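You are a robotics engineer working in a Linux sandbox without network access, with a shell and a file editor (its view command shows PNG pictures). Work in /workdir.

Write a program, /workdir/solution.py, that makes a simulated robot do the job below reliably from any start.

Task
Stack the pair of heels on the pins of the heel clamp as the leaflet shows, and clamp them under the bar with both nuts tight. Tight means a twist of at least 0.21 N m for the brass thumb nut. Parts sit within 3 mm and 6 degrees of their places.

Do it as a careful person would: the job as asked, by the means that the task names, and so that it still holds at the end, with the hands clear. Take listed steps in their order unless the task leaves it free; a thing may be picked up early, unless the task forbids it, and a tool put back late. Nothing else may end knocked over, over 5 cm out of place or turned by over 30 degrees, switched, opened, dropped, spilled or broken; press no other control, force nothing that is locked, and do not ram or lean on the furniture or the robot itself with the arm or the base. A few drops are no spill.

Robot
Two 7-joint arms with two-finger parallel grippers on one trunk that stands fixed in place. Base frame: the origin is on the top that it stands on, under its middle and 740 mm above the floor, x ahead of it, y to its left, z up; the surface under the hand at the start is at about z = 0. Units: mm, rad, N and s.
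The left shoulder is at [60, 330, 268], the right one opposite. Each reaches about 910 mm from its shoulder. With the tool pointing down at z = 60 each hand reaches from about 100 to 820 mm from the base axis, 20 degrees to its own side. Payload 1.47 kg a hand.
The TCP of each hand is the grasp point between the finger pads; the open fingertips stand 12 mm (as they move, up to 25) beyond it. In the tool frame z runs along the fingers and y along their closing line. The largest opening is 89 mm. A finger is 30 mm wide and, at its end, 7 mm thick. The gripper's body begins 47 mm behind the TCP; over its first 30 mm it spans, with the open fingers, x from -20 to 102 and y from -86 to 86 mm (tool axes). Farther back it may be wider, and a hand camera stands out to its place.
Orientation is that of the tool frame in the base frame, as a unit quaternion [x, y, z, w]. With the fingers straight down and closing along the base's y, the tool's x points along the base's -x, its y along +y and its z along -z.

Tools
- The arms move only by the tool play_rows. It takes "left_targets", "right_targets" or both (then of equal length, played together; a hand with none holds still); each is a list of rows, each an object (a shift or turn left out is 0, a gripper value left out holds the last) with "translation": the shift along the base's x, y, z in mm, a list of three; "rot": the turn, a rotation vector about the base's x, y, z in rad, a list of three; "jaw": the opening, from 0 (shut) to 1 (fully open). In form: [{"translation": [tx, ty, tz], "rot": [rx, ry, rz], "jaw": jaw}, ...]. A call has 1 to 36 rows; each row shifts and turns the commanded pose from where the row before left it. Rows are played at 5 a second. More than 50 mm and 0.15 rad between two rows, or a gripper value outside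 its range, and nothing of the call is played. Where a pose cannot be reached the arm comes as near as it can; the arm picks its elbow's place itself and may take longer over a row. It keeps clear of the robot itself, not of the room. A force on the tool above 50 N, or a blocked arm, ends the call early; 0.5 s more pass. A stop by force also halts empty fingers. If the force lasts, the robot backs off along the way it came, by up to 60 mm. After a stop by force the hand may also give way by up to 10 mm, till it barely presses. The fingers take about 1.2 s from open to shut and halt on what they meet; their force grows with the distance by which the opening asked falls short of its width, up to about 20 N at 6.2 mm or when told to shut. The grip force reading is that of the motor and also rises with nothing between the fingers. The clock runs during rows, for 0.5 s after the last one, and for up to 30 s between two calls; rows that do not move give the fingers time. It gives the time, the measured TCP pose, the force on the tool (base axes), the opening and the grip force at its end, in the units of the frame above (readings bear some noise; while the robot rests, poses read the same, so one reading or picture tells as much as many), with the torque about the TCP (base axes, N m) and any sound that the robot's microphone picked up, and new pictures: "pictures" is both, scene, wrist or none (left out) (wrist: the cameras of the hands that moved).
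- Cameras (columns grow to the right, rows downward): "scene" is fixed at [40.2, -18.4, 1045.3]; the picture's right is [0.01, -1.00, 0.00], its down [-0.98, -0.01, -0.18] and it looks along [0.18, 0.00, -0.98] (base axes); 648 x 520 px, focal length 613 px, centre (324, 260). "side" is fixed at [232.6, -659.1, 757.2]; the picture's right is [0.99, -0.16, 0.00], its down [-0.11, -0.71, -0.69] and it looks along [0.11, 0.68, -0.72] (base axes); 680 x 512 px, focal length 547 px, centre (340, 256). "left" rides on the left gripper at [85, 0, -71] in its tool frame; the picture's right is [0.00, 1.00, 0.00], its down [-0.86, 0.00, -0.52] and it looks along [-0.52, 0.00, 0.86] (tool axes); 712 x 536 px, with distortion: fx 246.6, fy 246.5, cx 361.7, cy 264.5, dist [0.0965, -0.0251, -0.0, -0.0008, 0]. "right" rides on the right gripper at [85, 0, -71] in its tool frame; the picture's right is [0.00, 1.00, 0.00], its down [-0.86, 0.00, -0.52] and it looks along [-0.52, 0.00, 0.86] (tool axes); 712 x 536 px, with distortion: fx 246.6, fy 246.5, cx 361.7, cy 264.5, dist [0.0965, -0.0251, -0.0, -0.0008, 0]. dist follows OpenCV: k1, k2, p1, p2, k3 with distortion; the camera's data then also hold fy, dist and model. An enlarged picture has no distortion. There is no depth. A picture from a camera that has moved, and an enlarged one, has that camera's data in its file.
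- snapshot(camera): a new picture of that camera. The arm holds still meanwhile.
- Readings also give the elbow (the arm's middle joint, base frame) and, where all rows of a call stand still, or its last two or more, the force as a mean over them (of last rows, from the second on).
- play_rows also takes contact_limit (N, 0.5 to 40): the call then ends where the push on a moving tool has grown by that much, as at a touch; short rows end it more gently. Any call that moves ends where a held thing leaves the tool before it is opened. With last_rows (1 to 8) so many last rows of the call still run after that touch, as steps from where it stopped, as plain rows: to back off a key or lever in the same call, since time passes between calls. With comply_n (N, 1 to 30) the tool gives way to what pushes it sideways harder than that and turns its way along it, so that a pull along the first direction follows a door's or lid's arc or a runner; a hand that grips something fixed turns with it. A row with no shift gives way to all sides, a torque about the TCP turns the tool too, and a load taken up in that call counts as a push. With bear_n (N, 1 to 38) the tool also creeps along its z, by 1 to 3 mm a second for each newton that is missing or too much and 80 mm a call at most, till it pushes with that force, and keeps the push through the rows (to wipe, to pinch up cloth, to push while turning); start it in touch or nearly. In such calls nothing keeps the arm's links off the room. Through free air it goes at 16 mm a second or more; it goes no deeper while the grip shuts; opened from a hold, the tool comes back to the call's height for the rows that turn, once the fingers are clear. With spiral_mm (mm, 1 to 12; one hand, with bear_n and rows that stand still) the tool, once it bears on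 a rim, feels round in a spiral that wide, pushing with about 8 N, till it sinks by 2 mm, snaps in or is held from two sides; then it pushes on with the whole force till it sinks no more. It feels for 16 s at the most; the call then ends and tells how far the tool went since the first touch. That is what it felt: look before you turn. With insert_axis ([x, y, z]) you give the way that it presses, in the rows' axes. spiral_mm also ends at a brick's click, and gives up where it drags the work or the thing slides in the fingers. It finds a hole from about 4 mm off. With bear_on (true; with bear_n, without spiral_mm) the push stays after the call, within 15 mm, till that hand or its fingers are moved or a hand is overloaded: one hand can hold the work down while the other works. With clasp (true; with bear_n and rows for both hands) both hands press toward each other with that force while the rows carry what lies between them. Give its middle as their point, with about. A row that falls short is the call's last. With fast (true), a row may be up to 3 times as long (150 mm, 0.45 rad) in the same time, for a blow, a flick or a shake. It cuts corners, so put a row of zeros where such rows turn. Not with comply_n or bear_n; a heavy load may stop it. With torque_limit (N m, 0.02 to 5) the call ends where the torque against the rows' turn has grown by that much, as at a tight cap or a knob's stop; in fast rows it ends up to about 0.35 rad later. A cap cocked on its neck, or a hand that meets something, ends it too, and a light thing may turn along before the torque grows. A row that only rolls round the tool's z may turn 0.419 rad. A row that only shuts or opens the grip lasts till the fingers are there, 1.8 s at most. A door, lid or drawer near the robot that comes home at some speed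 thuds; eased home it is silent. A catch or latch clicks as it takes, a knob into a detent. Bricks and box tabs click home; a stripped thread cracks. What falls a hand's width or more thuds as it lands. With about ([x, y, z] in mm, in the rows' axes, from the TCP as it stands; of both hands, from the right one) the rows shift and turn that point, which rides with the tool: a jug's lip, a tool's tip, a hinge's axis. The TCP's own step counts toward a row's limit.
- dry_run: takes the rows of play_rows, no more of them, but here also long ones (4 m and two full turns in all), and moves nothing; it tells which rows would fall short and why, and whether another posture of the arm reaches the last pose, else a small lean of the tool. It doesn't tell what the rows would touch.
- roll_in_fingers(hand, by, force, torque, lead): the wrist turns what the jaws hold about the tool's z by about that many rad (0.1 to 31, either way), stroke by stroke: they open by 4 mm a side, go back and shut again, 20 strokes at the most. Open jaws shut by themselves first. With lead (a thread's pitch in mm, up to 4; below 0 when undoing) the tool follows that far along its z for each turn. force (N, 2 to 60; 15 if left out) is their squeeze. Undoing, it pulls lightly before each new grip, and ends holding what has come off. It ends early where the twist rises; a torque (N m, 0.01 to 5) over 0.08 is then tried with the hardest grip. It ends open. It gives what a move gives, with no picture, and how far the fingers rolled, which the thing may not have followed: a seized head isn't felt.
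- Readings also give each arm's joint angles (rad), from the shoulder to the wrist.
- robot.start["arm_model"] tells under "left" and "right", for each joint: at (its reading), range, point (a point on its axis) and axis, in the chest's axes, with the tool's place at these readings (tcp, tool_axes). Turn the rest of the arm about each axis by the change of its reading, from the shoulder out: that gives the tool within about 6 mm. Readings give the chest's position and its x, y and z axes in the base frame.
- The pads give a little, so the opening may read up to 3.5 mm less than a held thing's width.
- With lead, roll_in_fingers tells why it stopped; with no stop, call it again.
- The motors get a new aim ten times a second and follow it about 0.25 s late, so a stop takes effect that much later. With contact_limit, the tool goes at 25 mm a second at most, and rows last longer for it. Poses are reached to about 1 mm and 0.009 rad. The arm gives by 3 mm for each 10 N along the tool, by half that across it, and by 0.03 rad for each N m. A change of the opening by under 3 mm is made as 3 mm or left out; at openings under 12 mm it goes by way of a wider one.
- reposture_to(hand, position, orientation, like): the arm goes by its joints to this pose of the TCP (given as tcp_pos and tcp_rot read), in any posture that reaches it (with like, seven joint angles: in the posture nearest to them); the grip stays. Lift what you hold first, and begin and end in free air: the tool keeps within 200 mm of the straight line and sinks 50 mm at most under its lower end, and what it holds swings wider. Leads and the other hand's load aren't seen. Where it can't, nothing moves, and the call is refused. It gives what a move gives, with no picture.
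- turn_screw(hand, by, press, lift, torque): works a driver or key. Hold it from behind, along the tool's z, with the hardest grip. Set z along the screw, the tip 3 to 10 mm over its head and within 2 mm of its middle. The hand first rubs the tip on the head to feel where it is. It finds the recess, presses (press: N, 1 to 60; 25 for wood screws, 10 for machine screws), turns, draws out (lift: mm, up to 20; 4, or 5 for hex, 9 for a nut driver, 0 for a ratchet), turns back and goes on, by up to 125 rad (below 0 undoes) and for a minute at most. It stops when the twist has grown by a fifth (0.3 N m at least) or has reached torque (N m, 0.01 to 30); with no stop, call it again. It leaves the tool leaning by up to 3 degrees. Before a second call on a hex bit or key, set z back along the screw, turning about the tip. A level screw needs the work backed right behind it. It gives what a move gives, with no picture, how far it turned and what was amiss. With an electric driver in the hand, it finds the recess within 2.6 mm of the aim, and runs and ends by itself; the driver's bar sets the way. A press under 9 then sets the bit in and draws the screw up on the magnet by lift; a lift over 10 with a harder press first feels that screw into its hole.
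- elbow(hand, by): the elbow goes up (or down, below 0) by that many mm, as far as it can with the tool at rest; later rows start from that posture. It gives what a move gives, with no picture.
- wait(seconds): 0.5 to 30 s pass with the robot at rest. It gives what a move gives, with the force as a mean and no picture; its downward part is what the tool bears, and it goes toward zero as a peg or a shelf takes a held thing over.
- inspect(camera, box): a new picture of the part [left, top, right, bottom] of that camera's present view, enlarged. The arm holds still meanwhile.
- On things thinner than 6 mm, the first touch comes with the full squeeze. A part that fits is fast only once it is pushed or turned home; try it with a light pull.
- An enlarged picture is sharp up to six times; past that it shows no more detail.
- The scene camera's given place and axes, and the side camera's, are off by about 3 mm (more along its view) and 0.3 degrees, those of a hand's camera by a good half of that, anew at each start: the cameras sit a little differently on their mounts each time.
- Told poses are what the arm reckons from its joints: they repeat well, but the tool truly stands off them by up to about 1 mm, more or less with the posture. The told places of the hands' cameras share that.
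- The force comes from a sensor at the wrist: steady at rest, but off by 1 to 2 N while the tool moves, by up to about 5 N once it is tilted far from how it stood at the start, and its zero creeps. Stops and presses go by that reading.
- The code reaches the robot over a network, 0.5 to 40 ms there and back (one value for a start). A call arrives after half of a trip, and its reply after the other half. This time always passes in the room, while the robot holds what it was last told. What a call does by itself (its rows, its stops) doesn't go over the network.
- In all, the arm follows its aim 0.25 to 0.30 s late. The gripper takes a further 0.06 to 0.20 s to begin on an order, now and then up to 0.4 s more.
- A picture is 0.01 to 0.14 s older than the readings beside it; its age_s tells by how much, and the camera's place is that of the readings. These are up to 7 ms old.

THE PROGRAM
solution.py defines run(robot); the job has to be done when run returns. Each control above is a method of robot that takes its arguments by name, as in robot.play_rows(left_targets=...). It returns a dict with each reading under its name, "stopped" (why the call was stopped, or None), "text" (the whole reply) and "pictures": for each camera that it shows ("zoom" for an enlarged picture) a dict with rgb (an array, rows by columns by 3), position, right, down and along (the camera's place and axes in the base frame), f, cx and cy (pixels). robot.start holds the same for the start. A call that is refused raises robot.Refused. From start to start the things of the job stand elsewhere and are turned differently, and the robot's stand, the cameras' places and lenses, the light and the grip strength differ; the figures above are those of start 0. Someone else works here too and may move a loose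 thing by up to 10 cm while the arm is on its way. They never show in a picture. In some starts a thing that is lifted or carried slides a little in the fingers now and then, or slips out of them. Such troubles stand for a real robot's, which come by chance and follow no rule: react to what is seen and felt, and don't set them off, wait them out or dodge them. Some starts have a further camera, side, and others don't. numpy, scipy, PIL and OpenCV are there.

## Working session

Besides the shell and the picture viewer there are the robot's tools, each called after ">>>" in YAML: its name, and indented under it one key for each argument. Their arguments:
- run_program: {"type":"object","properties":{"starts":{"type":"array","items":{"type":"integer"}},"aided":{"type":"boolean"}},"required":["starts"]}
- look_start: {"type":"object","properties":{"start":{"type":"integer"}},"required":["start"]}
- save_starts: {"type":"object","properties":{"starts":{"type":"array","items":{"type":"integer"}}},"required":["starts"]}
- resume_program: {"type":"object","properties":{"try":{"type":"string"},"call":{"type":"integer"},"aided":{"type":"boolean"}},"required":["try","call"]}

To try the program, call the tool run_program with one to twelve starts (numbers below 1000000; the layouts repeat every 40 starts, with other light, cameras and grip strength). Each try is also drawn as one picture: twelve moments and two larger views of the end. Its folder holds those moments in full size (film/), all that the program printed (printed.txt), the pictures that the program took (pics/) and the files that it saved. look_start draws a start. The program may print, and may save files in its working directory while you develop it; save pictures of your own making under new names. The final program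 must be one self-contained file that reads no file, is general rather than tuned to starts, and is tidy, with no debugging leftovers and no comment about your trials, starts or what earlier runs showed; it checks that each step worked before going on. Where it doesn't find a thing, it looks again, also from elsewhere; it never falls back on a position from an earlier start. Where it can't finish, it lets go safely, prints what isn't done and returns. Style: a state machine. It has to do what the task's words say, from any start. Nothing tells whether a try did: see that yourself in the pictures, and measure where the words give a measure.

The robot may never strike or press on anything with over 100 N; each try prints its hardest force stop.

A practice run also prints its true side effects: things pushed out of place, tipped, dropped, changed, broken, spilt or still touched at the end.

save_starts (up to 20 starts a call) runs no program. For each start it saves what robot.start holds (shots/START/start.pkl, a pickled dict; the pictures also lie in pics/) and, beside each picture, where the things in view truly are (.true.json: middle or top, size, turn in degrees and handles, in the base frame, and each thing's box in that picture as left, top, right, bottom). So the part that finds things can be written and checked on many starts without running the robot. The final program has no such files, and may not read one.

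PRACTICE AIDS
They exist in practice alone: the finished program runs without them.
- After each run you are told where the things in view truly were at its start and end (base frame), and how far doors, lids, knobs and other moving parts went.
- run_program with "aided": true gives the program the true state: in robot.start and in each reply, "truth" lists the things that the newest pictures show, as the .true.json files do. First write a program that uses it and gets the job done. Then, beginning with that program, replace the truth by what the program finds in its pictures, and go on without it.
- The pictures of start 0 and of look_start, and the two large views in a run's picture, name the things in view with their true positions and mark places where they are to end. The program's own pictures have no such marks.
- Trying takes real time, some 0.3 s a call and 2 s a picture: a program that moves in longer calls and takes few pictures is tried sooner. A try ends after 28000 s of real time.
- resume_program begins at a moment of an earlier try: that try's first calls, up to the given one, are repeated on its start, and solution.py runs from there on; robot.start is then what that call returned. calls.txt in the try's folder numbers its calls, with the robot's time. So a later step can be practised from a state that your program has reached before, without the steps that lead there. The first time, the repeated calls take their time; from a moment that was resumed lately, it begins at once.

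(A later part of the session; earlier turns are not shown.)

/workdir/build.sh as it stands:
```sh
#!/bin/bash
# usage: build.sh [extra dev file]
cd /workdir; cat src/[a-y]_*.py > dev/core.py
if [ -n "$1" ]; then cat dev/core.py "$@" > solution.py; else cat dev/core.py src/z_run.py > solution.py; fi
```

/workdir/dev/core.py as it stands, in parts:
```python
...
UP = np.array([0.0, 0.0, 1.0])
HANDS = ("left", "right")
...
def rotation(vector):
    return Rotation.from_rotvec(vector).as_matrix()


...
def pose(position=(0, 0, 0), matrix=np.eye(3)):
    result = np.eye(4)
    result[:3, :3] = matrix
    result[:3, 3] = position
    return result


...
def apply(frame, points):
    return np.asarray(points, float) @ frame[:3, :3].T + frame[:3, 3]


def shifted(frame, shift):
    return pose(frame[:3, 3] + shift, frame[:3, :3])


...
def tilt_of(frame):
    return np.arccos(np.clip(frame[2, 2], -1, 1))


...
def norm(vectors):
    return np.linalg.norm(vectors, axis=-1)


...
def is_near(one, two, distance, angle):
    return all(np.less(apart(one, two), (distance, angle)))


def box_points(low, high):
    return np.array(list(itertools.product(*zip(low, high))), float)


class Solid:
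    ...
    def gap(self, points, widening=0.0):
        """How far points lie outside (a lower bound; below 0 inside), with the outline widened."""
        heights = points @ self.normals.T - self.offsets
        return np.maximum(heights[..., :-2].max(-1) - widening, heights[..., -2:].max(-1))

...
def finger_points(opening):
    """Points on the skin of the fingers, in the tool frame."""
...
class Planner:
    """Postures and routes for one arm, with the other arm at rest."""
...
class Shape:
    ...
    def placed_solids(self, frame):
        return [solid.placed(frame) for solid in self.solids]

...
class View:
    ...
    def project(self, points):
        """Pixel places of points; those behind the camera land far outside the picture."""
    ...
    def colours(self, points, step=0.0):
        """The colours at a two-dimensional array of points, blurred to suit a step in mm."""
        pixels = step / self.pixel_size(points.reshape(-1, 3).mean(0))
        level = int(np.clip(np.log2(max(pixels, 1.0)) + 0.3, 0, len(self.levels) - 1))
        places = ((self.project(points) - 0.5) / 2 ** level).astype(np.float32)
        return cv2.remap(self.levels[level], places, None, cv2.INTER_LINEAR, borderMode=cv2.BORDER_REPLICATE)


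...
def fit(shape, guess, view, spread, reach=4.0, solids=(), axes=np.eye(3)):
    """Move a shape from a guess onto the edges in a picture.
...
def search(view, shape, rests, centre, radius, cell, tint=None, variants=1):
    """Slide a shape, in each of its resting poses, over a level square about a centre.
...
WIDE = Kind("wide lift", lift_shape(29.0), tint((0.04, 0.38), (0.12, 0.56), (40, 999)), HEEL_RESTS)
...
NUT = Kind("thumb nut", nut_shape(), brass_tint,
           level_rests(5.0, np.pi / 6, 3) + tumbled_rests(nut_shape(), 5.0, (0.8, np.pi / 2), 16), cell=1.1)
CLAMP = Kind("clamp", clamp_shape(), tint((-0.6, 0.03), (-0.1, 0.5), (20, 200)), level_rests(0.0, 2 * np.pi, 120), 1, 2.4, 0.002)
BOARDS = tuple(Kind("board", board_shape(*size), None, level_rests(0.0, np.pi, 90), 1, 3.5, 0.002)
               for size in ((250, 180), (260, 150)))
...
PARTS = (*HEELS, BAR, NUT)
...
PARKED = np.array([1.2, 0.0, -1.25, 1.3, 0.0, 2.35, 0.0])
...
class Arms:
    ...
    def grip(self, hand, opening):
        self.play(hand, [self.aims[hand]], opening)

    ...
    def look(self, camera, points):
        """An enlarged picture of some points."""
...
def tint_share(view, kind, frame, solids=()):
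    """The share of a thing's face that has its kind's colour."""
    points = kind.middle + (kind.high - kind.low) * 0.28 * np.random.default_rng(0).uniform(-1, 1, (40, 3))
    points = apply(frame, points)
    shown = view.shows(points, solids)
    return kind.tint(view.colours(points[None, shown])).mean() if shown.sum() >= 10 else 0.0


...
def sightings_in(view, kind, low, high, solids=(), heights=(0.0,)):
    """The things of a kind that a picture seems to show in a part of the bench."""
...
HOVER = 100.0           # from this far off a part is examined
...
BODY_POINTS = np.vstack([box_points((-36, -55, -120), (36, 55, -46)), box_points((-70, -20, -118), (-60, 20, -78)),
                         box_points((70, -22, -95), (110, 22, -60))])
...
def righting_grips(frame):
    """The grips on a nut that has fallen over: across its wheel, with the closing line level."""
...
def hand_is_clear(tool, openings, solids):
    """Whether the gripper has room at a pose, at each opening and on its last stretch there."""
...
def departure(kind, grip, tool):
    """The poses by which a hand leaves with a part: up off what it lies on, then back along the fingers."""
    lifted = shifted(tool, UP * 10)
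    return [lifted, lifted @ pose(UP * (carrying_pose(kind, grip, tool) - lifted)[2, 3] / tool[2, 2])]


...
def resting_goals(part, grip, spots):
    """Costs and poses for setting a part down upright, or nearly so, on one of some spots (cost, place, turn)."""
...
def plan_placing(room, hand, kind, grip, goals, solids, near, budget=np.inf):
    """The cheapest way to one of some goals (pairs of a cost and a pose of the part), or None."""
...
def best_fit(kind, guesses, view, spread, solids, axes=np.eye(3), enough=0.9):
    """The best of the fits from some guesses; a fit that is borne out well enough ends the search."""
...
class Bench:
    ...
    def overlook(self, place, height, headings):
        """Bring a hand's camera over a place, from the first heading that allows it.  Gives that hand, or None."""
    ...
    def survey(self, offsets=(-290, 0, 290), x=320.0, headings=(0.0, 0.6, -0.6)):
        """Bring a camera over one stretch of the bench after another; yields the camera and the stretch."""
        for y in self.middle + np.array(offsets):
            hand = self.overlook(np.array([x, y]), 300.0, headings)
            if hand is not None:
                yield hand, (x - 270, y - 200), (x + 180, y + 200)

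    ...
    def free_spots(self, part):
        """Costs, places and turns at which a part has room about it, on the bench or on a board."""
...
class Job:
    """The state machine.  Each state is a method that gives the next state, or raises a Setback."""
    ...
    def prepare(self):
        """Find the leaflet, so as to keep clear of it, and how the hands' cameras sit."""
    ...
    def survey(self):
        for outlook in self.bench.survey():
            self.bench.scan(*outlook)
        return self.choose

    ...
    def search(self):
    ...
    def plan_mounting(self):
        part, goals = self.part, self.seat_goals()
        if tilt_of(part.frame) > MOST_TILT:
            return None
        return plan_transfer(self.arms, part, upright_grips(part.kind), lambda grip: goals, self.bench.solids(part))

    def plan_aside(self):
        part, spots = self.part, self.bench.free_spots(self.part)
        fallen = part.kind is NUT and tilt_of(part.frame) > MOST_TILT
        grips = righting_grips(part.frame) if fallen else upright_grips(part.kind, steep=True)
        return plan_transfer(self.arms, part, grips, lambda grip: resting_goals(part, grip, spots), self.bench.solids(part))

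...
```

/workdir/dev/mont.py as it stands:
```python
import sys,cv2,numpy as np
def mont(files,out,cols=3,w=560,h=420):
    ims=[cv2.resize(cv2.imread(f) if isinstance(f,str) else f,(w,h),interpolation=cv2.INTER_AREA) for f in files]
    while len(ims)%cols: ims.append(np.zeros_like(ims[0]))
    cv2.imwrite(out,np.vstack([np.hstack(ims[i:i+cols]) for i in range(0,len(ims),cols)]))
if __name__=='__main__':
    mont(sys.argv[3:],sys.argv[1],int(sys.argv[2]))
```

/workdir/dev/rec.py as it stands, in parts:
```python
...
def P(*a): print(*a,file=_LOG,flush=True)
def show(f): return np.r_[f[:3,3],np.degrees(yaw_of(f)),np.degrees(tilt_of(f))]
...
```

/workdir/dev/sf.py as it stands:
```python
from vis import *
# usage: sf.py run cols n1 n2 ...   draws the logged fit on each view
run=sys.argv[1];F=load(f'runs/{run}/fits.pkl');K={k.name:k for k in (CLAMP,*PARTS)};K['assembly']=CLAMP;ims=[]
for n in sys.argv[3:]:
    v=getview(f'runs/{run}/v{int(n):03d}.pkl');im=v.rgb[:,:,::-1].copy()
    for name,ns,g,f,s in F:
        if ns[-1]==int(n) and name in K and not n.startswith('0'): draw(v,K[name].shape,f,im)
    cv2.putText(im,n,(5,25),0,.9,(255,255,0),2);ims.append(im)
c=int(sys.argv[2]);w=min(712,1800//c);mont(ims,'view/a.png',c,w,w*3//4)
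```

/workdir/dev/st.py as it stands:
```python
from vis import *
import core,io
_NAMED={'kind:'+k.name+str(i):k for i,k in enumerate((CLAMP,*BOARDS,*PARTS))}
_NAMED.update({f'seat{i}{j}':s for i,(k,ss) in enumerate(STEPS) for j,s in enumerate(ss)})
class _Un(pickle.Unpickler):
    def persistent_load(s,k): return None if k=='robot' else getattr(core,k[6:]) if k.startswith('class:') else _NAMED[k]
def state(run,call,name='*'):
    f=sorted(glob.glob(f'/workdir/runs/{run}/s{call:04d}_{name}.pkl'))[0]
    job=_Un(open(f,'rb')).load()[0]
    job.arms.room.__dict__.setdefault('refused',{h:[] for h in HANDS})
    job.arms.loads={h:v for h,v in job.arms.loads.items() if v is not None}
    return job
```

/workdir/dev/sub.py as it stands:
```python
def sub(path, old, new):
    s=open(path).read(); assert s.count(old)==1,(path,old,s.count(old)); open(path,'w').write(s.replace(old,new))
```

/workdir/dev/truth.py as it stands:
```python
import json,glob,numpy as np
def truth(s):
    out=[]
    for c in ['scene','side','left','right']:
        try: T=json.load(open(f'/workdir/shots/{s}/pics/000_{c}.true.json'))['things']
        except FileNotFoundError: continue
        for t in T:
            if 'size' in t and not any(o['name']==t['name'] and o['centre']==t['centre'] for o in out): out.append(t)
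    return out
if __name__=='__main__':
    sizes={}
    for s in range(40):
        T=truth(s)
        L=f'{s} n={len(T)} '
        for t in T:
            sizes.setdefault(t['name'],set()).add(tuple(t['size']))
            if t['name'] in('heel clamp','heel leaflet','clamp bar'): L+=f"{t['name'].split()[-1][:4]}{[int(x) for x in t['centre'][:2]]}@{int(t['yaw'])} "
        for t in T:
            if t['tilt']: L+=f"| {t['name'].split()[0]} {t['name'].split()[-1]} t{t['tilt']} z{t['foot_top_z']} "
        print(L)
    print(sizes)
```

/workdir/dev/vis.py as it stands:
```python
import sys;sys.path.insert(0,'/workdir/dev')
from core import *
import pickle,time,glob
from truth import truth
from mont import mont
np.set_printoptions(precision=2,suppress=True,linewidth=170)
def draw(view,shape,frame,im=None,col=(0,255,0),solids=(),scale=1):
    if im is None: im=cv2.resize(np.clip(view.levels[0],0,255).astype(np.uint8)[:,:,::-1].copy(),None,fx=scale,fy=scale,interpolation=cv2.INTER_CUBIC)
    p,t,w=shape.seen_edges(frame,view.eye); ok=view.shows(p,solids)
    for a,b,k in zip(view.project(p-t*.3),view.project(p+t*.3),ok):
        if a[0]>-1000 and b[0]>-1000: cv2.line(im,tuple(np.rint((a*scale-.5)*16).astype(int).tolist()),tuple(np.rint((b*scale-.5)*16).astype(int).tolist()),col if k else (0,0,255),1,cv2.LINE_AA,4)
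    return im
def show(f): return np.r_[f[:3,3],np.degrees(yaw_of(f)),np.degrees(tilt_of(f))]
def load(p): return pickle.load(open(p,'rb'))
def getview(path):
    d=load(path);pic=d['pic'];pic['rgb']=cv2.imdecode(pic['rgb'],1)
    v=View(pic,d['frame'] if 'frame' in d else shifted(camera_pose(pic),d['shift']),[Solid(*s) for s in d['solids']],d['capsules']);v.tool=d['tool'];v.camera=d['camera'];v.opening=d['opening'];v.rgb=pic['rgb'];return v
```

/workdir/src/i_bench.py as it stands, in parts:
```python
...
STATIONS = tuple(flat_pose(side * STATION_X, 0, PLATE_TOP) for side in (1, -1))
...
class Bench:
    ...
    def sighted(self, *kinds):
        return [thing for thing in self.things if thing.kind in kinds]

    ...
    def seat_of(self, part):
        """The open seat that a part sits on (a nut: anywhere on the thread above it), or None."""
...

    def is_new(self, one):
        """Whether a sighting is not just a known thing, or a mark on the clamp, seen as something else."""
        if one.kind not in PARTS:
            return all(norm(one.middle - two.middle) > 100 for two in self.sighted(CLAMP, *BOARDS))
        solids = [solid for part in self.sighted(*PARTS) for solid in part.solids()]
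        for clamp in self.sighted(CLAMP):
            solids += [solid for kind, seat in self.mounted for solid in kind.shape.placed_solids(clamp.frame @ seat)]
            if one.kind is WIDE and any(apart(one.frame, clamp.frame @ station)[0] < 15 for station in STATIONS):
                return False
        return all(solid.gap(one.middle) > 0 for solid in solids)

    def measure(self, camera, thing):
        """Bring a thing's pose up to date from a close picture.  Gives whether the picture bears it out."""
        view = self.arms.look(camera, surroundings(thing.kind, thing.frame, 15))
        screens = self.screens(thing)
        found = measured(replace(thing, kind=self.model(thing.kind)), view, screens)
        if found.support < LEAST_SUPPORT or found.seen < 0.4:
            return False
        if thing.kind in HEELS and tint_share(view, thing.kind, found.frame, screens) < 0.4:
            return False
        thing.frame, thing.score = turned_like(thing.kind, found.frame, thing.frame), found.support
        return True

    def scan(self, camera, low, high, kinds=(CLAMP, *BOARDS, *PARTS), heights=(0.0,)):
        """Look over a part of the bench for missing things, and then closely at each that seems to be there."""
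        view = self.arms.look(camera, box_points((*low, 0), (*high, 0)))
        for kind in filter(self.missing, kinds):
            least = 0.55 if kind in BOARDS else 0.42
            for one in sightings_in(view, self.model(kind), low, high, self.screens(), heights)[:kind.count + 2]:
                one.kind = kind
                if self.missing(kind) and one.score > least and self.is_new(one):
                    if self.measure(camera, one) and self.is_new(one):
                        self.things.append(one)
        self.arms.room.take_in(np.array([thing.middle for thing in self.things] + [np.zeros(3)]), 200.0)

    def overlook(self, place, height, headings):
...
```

```bash
cd /workdir/dev; python3 - <<'EOF'
from sub import sub
B='/workdir/src/i_bench.py'
s=open(B).read()
a=s.index('    def is_new(self, one):');b=s.index('    def measure(self')
s=s[:a]+'''    def is_new(self, one):
        """Whether a sighting is not just a known thing seen again, or seen as something else."""
        if one.kind not in PARTS:
            return all(norm(one.middle - two.middle) > 100 for two in self.sighted(CLAMP, *BOARDS))
        solids = [solid for part in self.sighted(*PARTS) for solid in part.solids()]
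        for clamp, (kind, seat) in itertools.product(self.sighted(CLAMP), self.mounted):
            solids += kind.shape.placed_solids(clamp.frame @ seat)
        return (all(solid.gap(one.middle) > 0 for solid in solids)
                and all(norm(one.middle - two.middle) > 20 for two in self.sighted(one.kind)))

    def is_mark(self, one):
        """Whether a sighting is one of the heel marks on the clamp's plate, taken for a lift."""
        return one.kind is WIDE and any(is_near(one.frame, clamp.frame @ station, 30.0, 0.15) and self.seat_of(one) is None
                                        for clamp in self.sighted(CLAMP) for station in STATIONS)

'''+s[b:]
open(B,'w').write(s)
sub(B,'''                    if self.measure(camera, one) and self.is_new(one):
                        self.things.append(one)
''','''                    if self.measure(camera, one) and self.is_new(one):
                        self.things.append(one)
                    self.things = [thing for thing in self.things if not self.is_mark(thing)]
''')
EOF
cd ..; ./build.sh; cd dev; cat t8.py; cat > t14.py <<'EOF'
from st import *
job=state('012_start16',85);b=job.bench;a=job.arms
b.things.pop()
job.part=b.sighted(WIDE)[0]
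t=time.time();print(job.plan_mounting());p=job.plan_aside();print(p and (p.hand,p.grip.cost,p.cost,p.opening),time.time()-t)
EOF
python3 t14.py
```

```text
from tw import *
class R: Refused=Exception
def truthframe(k,F,t,boards):
    """rough true pose; tilted parts lean on the nearest board edge"""
    if not t['tilt']: return F
    mid=np.array(t['centre']);tl=np.radians(t['tilt'])
    b=min(boards,key=lambda b:norm(b.middle-mid));loc=apply(inverse(b.frame),mid)[:2];g=np.abs(loc)-b.kind.high[:2];ax=g.argmax();out=b.frame[:3,ax]*np.sign(loc[ax])
    G=turned(F,np.cross(UP,out)*tl,apply(F,k.middle));return shifted(G,UP*(0.2-k.shape.corners(G)[:,2].min())) if k is not BAR else shifted(F,UP*(8-F[2,3]))
def setup(s):
    W,X=world(s);r=R();r.start=load(f'shots/{s}/start.pkl');J=Job(r);A=J.arms;B=J.bench
    t=[t for n,F,t in X if 'leaf' in n][0];A.room.solids=[leaflet_solid(t['centre'][0]-96.5,t['centre'][1])];B.middle=t['centre'][1]
    for h in HANDS:A.readings[h+'_joint angles']=PARKED
    A.room.take_in(np.array([F[:3,3] for k,F,t in W]),200)
    boards=[Sighting(BOARDS[0 if 'lift' in n else 1],F@flat_pose(0,0,0,np.pi/2),1) for n,F,t in X if 'board' in n]
    B.things=boards+[Sighting(k,truthframe(k,F,t,boards),1) for k,F,t in W];return J
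if __name__=='__main__':
  for s in (map(int,sys.argv[2:]) if len(sys.argv)>2 else range(int(sys.argv[1]),40,2)):
    J=setup(s);B=J.bench;A=J.arms;L=f'{s}';t0=time.time()
    for _ in range(16):
        kind,seats=B.next_step()
        if kind is None or not B.sighted(kind):break
        for J.aside,J.part in itertools.product((False,True),B.sighted(kind)):
            J.plan=J.plan_aside() if J.aside else J.plan_mounting()
            if J.plan:break
        p=J.plan
        if not p: L+=f' NONE({kind.name}{J.part.middle.round()})';B.things.remove(J.part);B.mounted.append((kind,seats[0]));continue
        B.things.remove(J.part)
        pl=plan_placing(A.room,p.hand,kind,p.grip,resting_goals(J.part,p.grip,B.free_spots(J.part)) if J.aside else J.seat_goals(),B.solids(),p.run.last)
        L+=f' {p.hand[0]}{p.grip.cost:.1f}/{p.cost:.1f}'
        if J.aside: L+=f'ASIDE{J.part.middle[:2].round()}>{show(pl.goal).round()}';J.part.frame=levelled(pl.goal,apply(pl.goal,kind.middle));B.things.append(J.part)
        else: B.mounted.append((kind,min(seats,key=lambda seat: apart(B.clamp.frame@seat,pl.goal)[0])))
    print(L,f'({time.time()-t0:.0f}s)',flush=True)
None
('right', 6.7, np.float64(10.005785711967516), np.float64(72.0)) 7.08122992515564
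```

```bash
cd /workdir/dev; cat > t15.py <<'EOF'
from st import *
from collections import Counter
import os
for run in ('012_start9','012_start22'):
    f=sorted(glob.glob(f'/workdir/runs/{run}/s*_choose.pkl'))[-1];job=state(run,int(os.path.basename(f)[1:5]),'choose');b=job.bench;a=job.arms
    print(run,[(t.kind.name,show(t.frame).round(1).tolist()) for t in b.things])
    for job.part in b.sighted(NUT):
        part=job.part
        if tilt_of(part.frame)<.4:continue
        t=time.time();p=job.plan_aside();print(show(part.frame),part.frame[:3,2],p and (p.hand,p.grip.cost,p.cost,p.opening),time.time()-t)
        sol=b.solids(part);spots=b.free_spots(part)
        for g in righting_grips(part.frame):
            tool=g.tool(part.frame)
            m=next((gap for gap in (14, 10, 7) if hand_is_clear(tool, (g.width, g.width + gap), sol)), None)
            fingers=apply(tool,finger_points(g.width+7))
            L=f'{g.cost:.1f} z{tool[:3,2]} x{tool[:3,0]} held{g.held[:3,3]} m{m} low{fingers[:,2].min():.1f} gap{min(s.gap(fingers,2.5).min() for s in sol):.1f} body{apply(tool,BODY_POINTS)[:,2].min():.0f}'
            for h in HANDS:
                pl=Planner(h,a.room,PARKED)
                r=pl.run([tool @ pose(-HOVER * UP), tool, *departure(part.kind, g, tool)])
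                L+=f' {h[0]}'+('+' if r else '-')
                if r:
                    q=plan_placing(a.room,h,NUT,g,resting_goals(part,g,spots),sol,r.last);L+=f'{show(q.goal).round()} c{q.cost:.1f}' if q else 'none'
            print('  ',L)
EOF
python3 t15.py; cd ..; python3 dev/truth.py | grep -E "nut t"
```

```text
012_start9 [('board', [292.7, -530.8, -3.1, -0.1, 0.1]), ('bar', [165.2, -599.8, 4.0, 169.4, 7.0]), ('thumb nut', [410.1, -540.9, 8.2, 21.7, 4.7]), ('clamp', [294.5, -312.0, -0.7, -2.5, 0.3]), ('board', [295.4, -45.2, -3.3, 0.7, 0.3]), ('rubber tip', [252.7, -310.1, 41.4, -1.5, 9.9])]
012_start22 [('board', [293.4, -228.5, -2.3, 0.0, 0.2]), ('thumb nut', [390.9, -160.0, 9.6, -3.5, 0.1]), ('thumb nut', [426.1, -228.5, 8.1, -15.4, 47.7]), ('clamp', [200.6, 3.5, -1.8, 54.8, 0.5]), ('board', [288.9, 268.1, -1.0, 1.7, 0.1]), ('bar', [201.1, 2.2, 46.9, 54.8, 0.5])]
[ 426.11 -228.52    8.06  -15.36   47.67] [0.73 0.09 0.67] None 0.7722475528717041
   0.0 z[ 0.  0. -1.] x[-0.99 -0.12 -0.  ] held[ 8.5   0.   19.62] mNone low3.4 gap-2.0 body74 l+[ 377. -235.   16.  -15.   23.] c2.7 r-
   0.0 z[ 0.  0. -1.] x[0.99 0.12 0.  ] held[-8.5   0.   19.62] mNone low3.4 gap-2.0 body74 l- r-
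   0.5 z[-0.25 -0.03 -0.97] x[-0.96 -0.11  0.25] held[ 6.32 -0.   24.39] m14 low3.4 gap2.8 body66 l- r-
   0.5 z[-0.25 -0.03 -0.97] x[ 0.96  0.11 -0.25] held[-6.32  0.   24.39] m14 low3.4 gap2.8 body61 l- r-
   1.0 z[-0.48 -0.06 -0.88] x[-0.87 -0.1   0.48] held[ 3.75 -0.   28.06] m14 low3.4 gap4.2 body54 l- r-
   1.0 z[-0.48 -0.06 -0.88] x[ 0.87  0.1  -0.48] held[-3.75 -0.   28.06] m14 low3.4 gap4.2 body31 l- r-
   1.5 z[-0.68 -0.08 -0.73] x[-0.73 -0.09  0.68] held[ 0.94  0.   30.74] m14 low3.3 gap6.8 body39 l- r-
   1.5 z[-0.68 -0.08 -0.73] x[ 0.73  0.09 -0.68] held[-0.94 -0.   30.74] mNone low3.3 gap6.8 body-1 l- r-
2 n=15 clam[286, -352]@-11 bar[297, -644]@0 leaf[548, -292]@-89 | brass nut t7 z[-1.0, 20.0] 
6 n=15 clam[210, 107]@6 bar[212, -184]@-179 leaf[542, 104]@-89 | narrow lift t15 z[0.0, 23.0] | brass nut t7 z[-1.0, 20.0] 
8 n=14 clam[200, -179]@-171 bar[196, -526]@-3 leaf[550, -255]@-90 | wide lift t13 z[0.0, 24.0] | rubber tip t13 z[-1.0, 19.0] | brass nut t46 z[-8.0, 32.0] 
9 n=15 clam[294, -311]@-2 bar[167, -598]@-10 leaf[545, -297]@-90 | wide lift t14 z[-2.0, 23.0] | narrow lift t17 z[-2.0, 24.0] | brass nut t90 z[-6.0, 33.0] 
11 n=15 clam[246, -173]@-6 bar[205, -555]@-163 leaf[543, -279]@-89 | rubber tip t13 z[-2.0, 20.0] | brass nut t7 z[-2.0, 20.0] 
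13 n=15 clam[222, -299]@68 bar[242, -603]@8 leaf[543, -290]@-90 | brass nut t90 z[-6.0, 33.0] 
19 n=15 clam[286, -209]@-3 bar[359, -522]@10 leaf[543, -240]@-90 | brass nut t90 z[-6.0, 33.0] 
22 n=15 clam[201, 3]@55 bar[293, -275]@0 leaf[545, 24]@-90 | brass nut t48 z[-8.0, 32.0] 
23 n=14 clam[214, 81]@173 bar[298, -290]@3 leaf[543, 10]@-90 | brass nut t47 z[-8.0, 32.0] 
31 n=15 clam[274, -80]@9 bar[250, -400]@-177 leaf[543, -90]@-90 | wide lift t13 z[-2.0, 23.0] | brass nut t90 z[-6.0, 33.0] 
37 n=15 clam[226, 91]@5 bar[293, -275]@0 leaf[543, 10]@-90 | rubber tip t11 z[-1.0, 18.0] | brass nut t7 z[-2.0, 20.0] 
38 n=14 clam[261, -302]@-88 bar[349, -602]@20 leaf[549, -251]@-90 | rubber tip t11 z[0.0, 17.0] | brass nut t44 z[-9.0, 33.0] 
```

```bash
cd /workdir/dev; python3 - <<'EOF'
from truth import truth
for s in (8,9,13,19,22,23,31,38):
    for t in truth(s):
        if 'nut' in t['name'] and t['tilt']>20: print(s,{k:t[k] for k in t if k not in('box','name')}, [ (u['centre'][:2],u['yaw']) for u in truth(s) if u['name']=='clamp parts board'])
EOF
cd ..; grep -v "^   c" runs/012_start9/log.txt | head -40 | cut -c1-150
```

```text
8 {'centre': [343.0, -397.0, 12.0], 'size': [30.0, 30.0, 17.0], 'yaw': -122.0, 'tilt': 46, 'foot_top_z': [-8.0, 32.0]} []
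9 {'centre': [444.0, -592.0, 14.0], 'size': [30.0, 30.0, 17.0], 'yaw': 99.0, 'tilt': 90, 'foot_top_z': [-6.0, 33.0]} [([293.0, -530.0], -90.0)]
13 {'centre': [445.0, -600.0, 14.0], 'size': [30.0, 30.0, 17.0], 'yaw': -88.0, 'tilt': 90, 'foot_top_z': [-6.0, 33.0]} [([293.0, -530.0], -90.0)]
19 {'centre': [401.0, -384.0, 14.0], 'size': [30.0, 30.0, 17.0], 'yaw': -7.0, 'tilt': 90, 'foot_top_z': [-6.0, 33.0]} [([293.0, -480.0], -90.0)]
22 {'centre': [432.0, -229.0, 12.0], 'size': [30.0, 30.0, 17.0], 'yaw': 155.0, 'tilt': 48, 'foot_top_z': [-8.0, 32.0]} [([293.0, -230.0], -90.0)]
23 {'centre': [409.0, -156.0, 12.0], 'size': [30.0, 30.0, 17.0], 'yaw': 161.0, 'tilt': 47, 'foot_top_z': [-8.0, 32.0]} []
31 {'centre': [324.0, -240.0, 14.0], 'size': [30.0, 30.0, 17.0], 'yaw': -3.0, 'tilt': 90, 'foot_top_z': [-6.0, 33.0]} [([293.0, -330.0], -90.0)]
38 {'centre': [155.0, -572.0, 12.0], 'size': [30.0, 30.0, 17.0], 'yaw': -124.0, 'tilt': 44, 'foot_top_z': [-9.0, 33.0]} []
== prepare c0 t0.0 cpu1 None 
   fit fingers v[5] [461.86  -5.41 324.06 176.24 179.87] sup0.92 seen1.00 moved[-0.64  0.79  1.36] 0.03
   fit fingers v[6] [ 335.08 -470.83  352.02 -121.3   179.75] sup0.90 seen1.00 moved[0.08 1.77 1.12] 0.20
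== survey c2 t0.0 cpu4 None 
   fit board v[8] [ 292.69 -530.84   -3.11   -0.13    0.1 ] sup0.81 seen1.00 moved[ 0.12  0.1  -0.58] 0.1
   fit rubber tip v[9] [ 154.69 -419.04   -1.74  -59.66    0.12] sup0.97 seen1.00 moved[-2.23  1.51 -3.37] 1.6
   fit rubber tip v[10] [ 265.01 -514.67    6.68   19.22    0.09] sup0.97 seen1.00 moved[ 0.96 -0.18  1.99] 3.6
   fit bar v[11] [ 165.25 -599.77    4.01  169.39    7.04] sup0.91 seen1.00 moved[ 1.28 -0.44  1.57] 4.9
   fit thumb nut v[12] [ 410.06 -540.94    8.19   21.69    4.74] sup0.97 seen0.78 moved[0.16 0.44 1.9 ] 2.5
   fit thumb nut v[13] [ 271.91 -620.38    7.81    6.6    11.  ] sup0.37 seen0.96 moved[ 0.29 -2.36  2.63] 10.0
   fit thumb nut v[14] [ 384.71 -773.88   24.23    8.88   94.85] sup0.29 seen0.87 moved[ -9.86 -18.94   5.83] 165.2
   fit thumb nut v[15] [ 321.01 -786.9    15.73  -68.72   41.87] sup0.27 seen1.00 moved[-7.66  3.14  4.92] 158.7
   fit clamp v[17] [ 294.02 -312.52   -1.45   -2.56    0.12] sup0.78 seen0.93 moved[-0.14  0.2  -0.26] 0.1
   fit board v[18] [295.38 -45.24  -3.32   0.68   0.26] sup0.72 seen1.00 moved[-0.05  0.53 -0.79] 0.2
   fit wide lift v[19] [ 234.29 -190.64   -0.98 -123.43    0.18] sup0.91 seen1.00 moved[-0.91  0.94 -2.18] 0.5
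   fit medium lift v[20] [382.21 -91.05   6.63 -94.43   0.19] sup0.93 seen1.00 moved[ 0.15 -0.23  0.73] 0.1
   fit narrow lift v[21] [294.33 -92.12   6.76 -86.35   0.27] sup0.92 seen1.00 moved[ 0.41 -0.32  0.93] 0.3
   fit thumb nut v[22] [ 127.14 -342.77   10.18  170.04   44.6 ] sup0.46 seen0.50 moved[-1.79 -1.3  -1.68] 5.2
   fit thumb nut v[23] [ 128.02 -325.37    9.78 -178.25   43.54] sup0.49 seen0.56 moved[  2.46 -18.02  -2.42] 20.1
   fit thumb nut v[24] [  86.18 -368.23   23.61  -86.93   94.94] sup0.67 seen0.17 moved[-17.93  12.68   6.92] 158.5
   fit wide lift v[26] [423.17  28.08   6.6  -63.16  13.47] sup0.94 seen1.00 moved[-2.32 -0.73  2.38] 14.8
   fit medium lift v[27] [ 270.34   31.62    6.99 -138.64    0.18] sup0.87 seen1.00 moved[1.25 0.11 2.56] 1.6
   fit narrow lift v[28] [168.61  -9.56   5.94  68.63  16.87] sup0.86 seen1.00 moved[ 1.16 -0.07  1.43] 1.0
   fit thumb nut v[29] [ 257.52 -162.76   14.19 -135.88   48.29] sup0.26 seen0.91 moved[-1.36  5.81  3.96] 5.8
== choose c32 t45.6 cpu37 None 
== examine c32 t45.6 cpu38 wide lift left grip1.5 cost3.2
   fit wide lift v[30] [421.33  32.07   7.68 -62.86  13.82] sup0.89 seen0.98 moved[-1.83  3.98  1.08] 0.6
   fit wide lift v[31] [420.91  32.34   7.56 -62.88  13.81] sup0.90 seen1.00 moved[-0.42  0.28 -0.12] 0.1
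== grasp c39 t63.5 cpu39 wide lift 
== carry c44 t72.3 cpu39 wide lift 
== align c46 t76.4 cpu40 wide lift 
   fit wide lift v[32] [ 339.36 -314.77   97.46   -2.44    0.28] sup0.81 seen0.96 moved[0.85 0.42 1.03] 0.3
   fit assembly v[33] [ 292.01 -310.92    0.75   -2.3     0.17] sup0.78 seen0.51 moved[-2.   1.6  2.2] 0.26
   fit wide lift v[34] [ 335.95 -312.05   47.28   -2.49    0.28] sup0.79 seen0.96 moved[ 0.09  0.02 -0.18] 0.1
   fit assembly v[35] [ 292.31 -310.79    0.88   -2.3     0.16] sup0.85 seen0.52 moved[0.3  0.13 0.13] 0.02
== insert c51 t78.1 cpu41 wide lift 
== check c55 t88.0 cpu41 wide lift 
   fit wide lift v[36] [ 336.21 -312.26   14.93   -2.54    0.21] sup0.92 seen0.83 moved[-0.19  0.08  0.05] 0.2
== choose c56 t88.0 cpu41 wide lift 
== choose c56 t88.0 cpu41 wide lift 
```

```bash
cd /workdir; python3 dev/sf.py 012_start9 2 07 012
```

```text
(no output)
```

View /workdir/view/a.png

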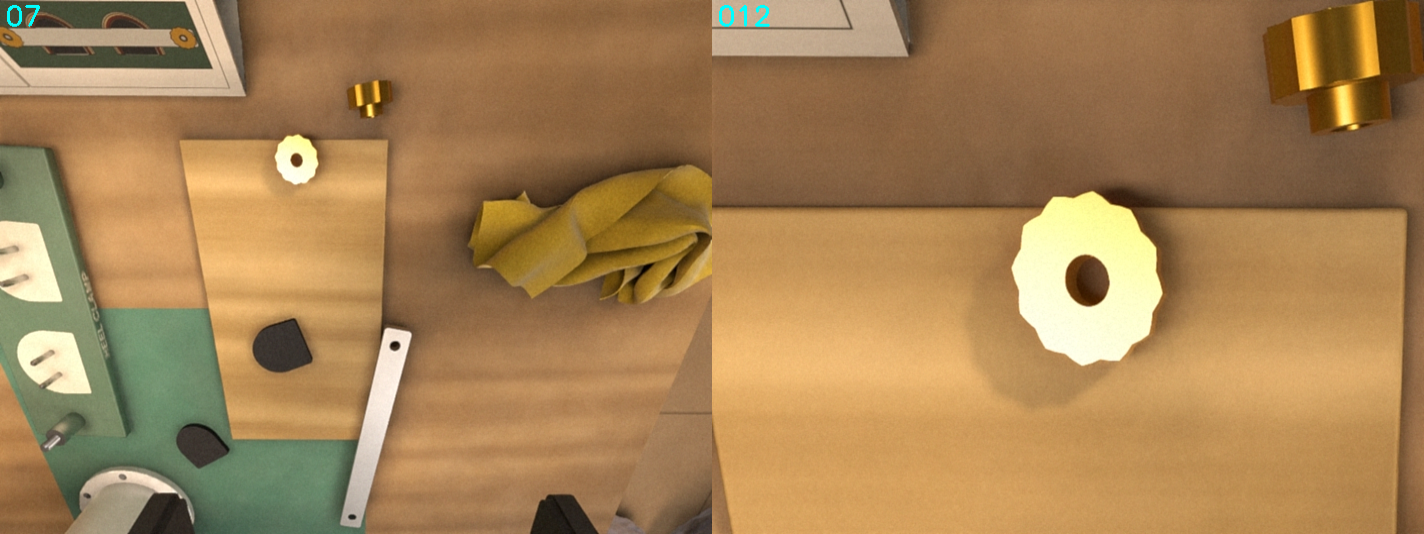

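```bash
cd /workdir/dev; cat > t16.py <<'EOF'
from vis import *
v=getview('../runs/012_start9/v007.pkl')
c=np.array([444.,-592.])
for score,g in search(v,NUT.shape,NUT.rests,c,60,1.1,NUT.tint)[:5]:
    r=fit(NUT.shape,g,v,(6,6,5,.12,.12,.2),2.75)
    print(round(score,2),show(g),tint_share(v,NUT,g),'|',show(r.frame),r.support,r.seen)
print('no tint')
for score,g in search(v,NUT.shape,NUT.rests,c,60,1.1,None)[:5]:
    r=fit(NUT.shape,g,v,(6,6,5,.12,.12,.2),2.75)
    print(round(score,2),show(g),tint_share(v,NUT,g),'|',show(r.frame),r.support,r.seen)
print([ (show(s.frame),s.score) for s in sightings_in(v,NUT,(50,-787),(500,-387))])
p=np.array([[[444.,-592+y,14.] for y in range(-16,17,2)]])
print(v.colours(p).round()[0].tolist())
EOF
python3 t16.py
```

```text
0.74 [ 408.8 -540.3    5.    20.     0. ] 0.825 | [ 409.78 -541.38    6.26   21.59    2.21] 0.9168821767559259 0.8449612403100776
0.32 [ 449.5 -590.9    5.    10.     0. ] 0.75 | [ 448.92 -591.05    5.19    5.81    0.8 ] 0.43625282738198257 0.782608695652174
0.32 [ 440.7  -595.75   19.    -90.     90.  ] 0.45 | [ 439.85 -595.34   18.91  -92.44   86.82] 0.342350412208937 0.93158953722334
no tint
0.74 [ 408.8 -540.3    5.    20.     0. ] 0.825 | [ 409.78 -541.38    6.26   21.59    2.21] 0.9168821767559259 0.8449612403100776
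0.42 [ 395.6  -605.65   19.    -90.     90.  ] 0.0 | [ 396.48 -605.25   18.39  -91.84   86.01] 0.48154766688532863 0.8482142857142857
0.34 [ 439.15 -582.1    19.    180.     90.  ] 0.1 | [ 438.98 -582.64   18.09 -178.88   92.43] 0.5847720211299551 0.8656898656898657
0.32 [ 449.5 -590.9    5.    10.     0. ] 0.75 | [ 448.92 -591.05    5.19    5.81    0.8 ] 0.43625282738198257 0.782608695652174
0.32 [ 440.7  -595.75   19.    -90.     90.  ] 0.45 | [ 439.85 -595.34   18.91  -92.44   86.82] 0.342350412208937 0.93158953722334
[(array([ 410.  , -541.41,    6.27,   21.42,    2.12]), np.float64(0.9152593820270258)), (array([ 384.33, -686.75,   20.91, -177.43,   87.39]), np.float64(0.5334121091771447)), (array([ 271.86, -618.31,    5.62,    2.39,    3.2 ]), np.float64(0.5043058268424269)), (array([ 394.53, -754.8 ,   18.66, -156.58,   80.3 ]), np.float64(0.46409770984386295)), (array([ 328.53, -790.06,   10.67,   87.77,   48.91]), np.float64(0.4619045849275308)), (array([ 366.77, -706.42,   18.44, -156.66,   81.74]), np.float64(0.36798740687374465)), (array([ 408.43, -476.01,   18.56,  178.03,   91.  ]), np.float64(0.26469464817254534)), (array([ 342.52, -748.16,   11.81,    7.91,   44.12]), np.float64(0.26328848016466977)), (array([ 344.88, -782.61,   19.4 ,   -1.19,   91.32]), np.float64(0.25562623667313733)), (array([ 196.83, -601.74,    6.05,   14.55,    2.14]), np.float64(0.23558166691572144))]
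[[108.0, 72.0, 40.0], [101.0, 63.0, 24.0], [90.0, 58.0, 19.0], [87.0, 56.0, 15.0], [120.0, 79.0, 17.0], [231.0, 176.0, 68.0], [184.0, 130.0, 39.0], [115.0, 77.0, 15.0], [109.0, 75.0, 17.0], [106.0, 70.0, 13.0], [169.0, 116.0, 29.0], [252.0, 207.0, 77.0], [204.0, 150.0, 48.0], [112.0, 66.0, 5.0], [112.0, 67.0, 13.0], [118.0, 79.0, 43.0], [134.0, 99.0, 69.0]]
```

```bash
cd /workdir/dev; cat > t16.py <<'EOF'
from vis import *
v=getview('../runs/012_start9/v007.pkl')
c=np.array([444.,-592.])
ims=[]
def crop(v,f,S=6,H=45):
    im=draw(v,NUT.shape,f,scale=S);x,y=(v.project(apply(f,NUT.middle))*S).astype(int);return im[max(y-H*S,0):y+H*S,max(x-H*S,0):x+H*S]
for hd in (0,.17,-.17):
  for roll in (0,.26):
    g=pose(matrix=rotation(UP*hd)@rotation((0,np.pi/2,0))@rotation(UP*roll));g=shifted(g,np.r_[c,14]-apply(g,NUT.middle))
    r=best_fit(NUT,[g],v,(6,6,6,.15,.15,.15),())
    print(apply(r.frame,NUT.middle),r.frame[:3,2],r.support,r.seen,tint_share(v,NUT,r.frame));ims.append(crop(v,r.frame))
mont(ims,'../view/a.png',3,540,540)
EOF
python3 t16.py
```

```text
[ 443.91 -593.61   15.75] [0.99 0.15 0.04] 0.7007497920058601 0.9167822468793343 1.0
[ 443.89 -592.15   12.99] [0.99 0.15 0.03] 0.697946857163024 0.914698162729659 0.95
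[ 443.91 -593.61   15.77] [0.99 0.15 0.04] 0.7039434424056863 0.9244755244755244 1.0
[ 443.8  -592.5    14.66] [0.99 0.15 0.03] 0.7099256750596615 0.9011142061281336 0.975
[ 443.99 -593.33   14.66] [0.99 0.15 0.03] 0.7248347529024547 0.8482142857142857 1.0
[ 443.88 -592.15   13.03] [0.99 0.15 0.03] 0.6977308980891241 0.9107611548556432 0.95
```

View /workdir/view/a.png

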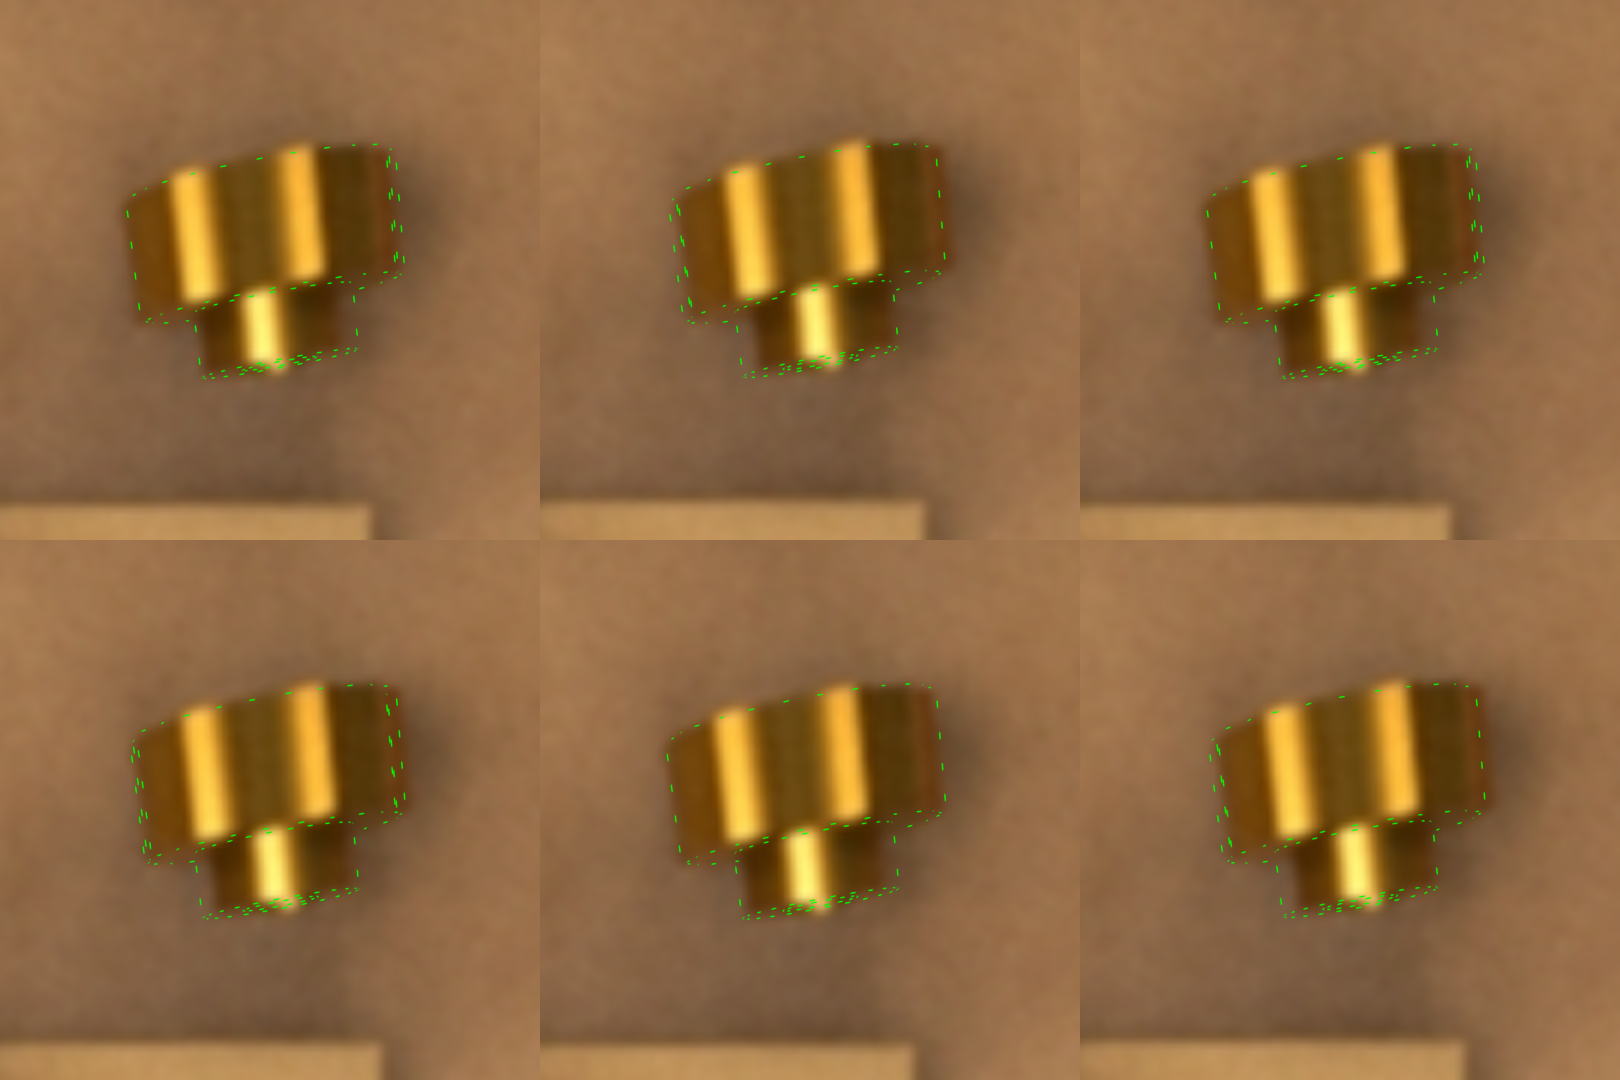

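```bash
cd /workdir/dev; python3 - <<'EOF'
from vis import *
D={}
for s in (8,9,13,19,22,23,31,38):
    st=load(f'../shots/{s}/start.pkl');t=[t for t in truth(s) if 'nut' in t['name'] and t['tilt']>20][0]
    D[s]=(list(st['left_tcp_pos'])+list(st['right_tcp_pos']),t['centre'])
open('/tmp/e8.py','w').write(f'''
D={D!r}
def run(robot):
    job=Job(robot);a=job.arms;b=job.bench
    me=np.r_[robot.start['left_tcp_pos'],robot.start['right_tcp_pos']]
    s=min(D,key=lambda s:norm(me-D[s][0]));c=np.array(D[s][1]);P('layout',s,norm(me-D[s][0]),c)
    job.prepare()
    box=box_points(c-30,c+30)
    for hand,low,high in b.survey((-290,) if c[1]<b.middle-145 else (0,)):
        P('wide',a.look(hand,box_points((*low,0),(*high,0))).n);P('zoom',a.look(hand,box).n)
    for h,turn in ((230,1.3),(230,-1.3),(135,0),(135,1.5),(135,-1.5),(135,3.1)):
        try: hand=b.overlook(c[:2],h,turn+np.array([0,.5,-.5]))
        except Setback as e: continue
        if hand:
            if h>200:P('wide',a.look(hand,box_points((*c[:2]-150,0),(*c[:2]+150,0))).n)
            P('zoom',a.look(hand,box).n)
''')
print(D)
EOF
cd ..; ./build.sh dev/rec.py /tmp/e8.py
```

```text
{8: ([384.4, -76.3, 349.5, 67.6, -731.0, 350.7], [343.0, -397.0, 12.0]), 9: ([462.5, -6.2, 322.7, 335.0, -472.6, 350.9], [444.0, -592.0, 14.0]), 13: ([385.2, -71.6, 324.9, 363.1, -527.6, 345.5], [445.0, -600.0, 14.0]), 19: ([462.4, -13.0, 317.1, 414.0, -488.4, 275.1], [401.0, -384.0, 14.0]), 22: ([386.3, 254.3, 345.6, 484.2, -111.2, 283.1], [432.0, -229.0, 12.0]), 23: ([445.8, 287.4, 246.1, 526.0, -60.3, 350.2], [409.0, -156.0, 12.0]), 31: ([442.5, 135.5, 265.2, 399.8, -233.4, 325.8], [324.0, -240.0, 14.0]), 38: ([456.9, -72.3, 259.4, 68.0, -730.5, 350.0], [155.0, -572.0, 12.0])}
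```

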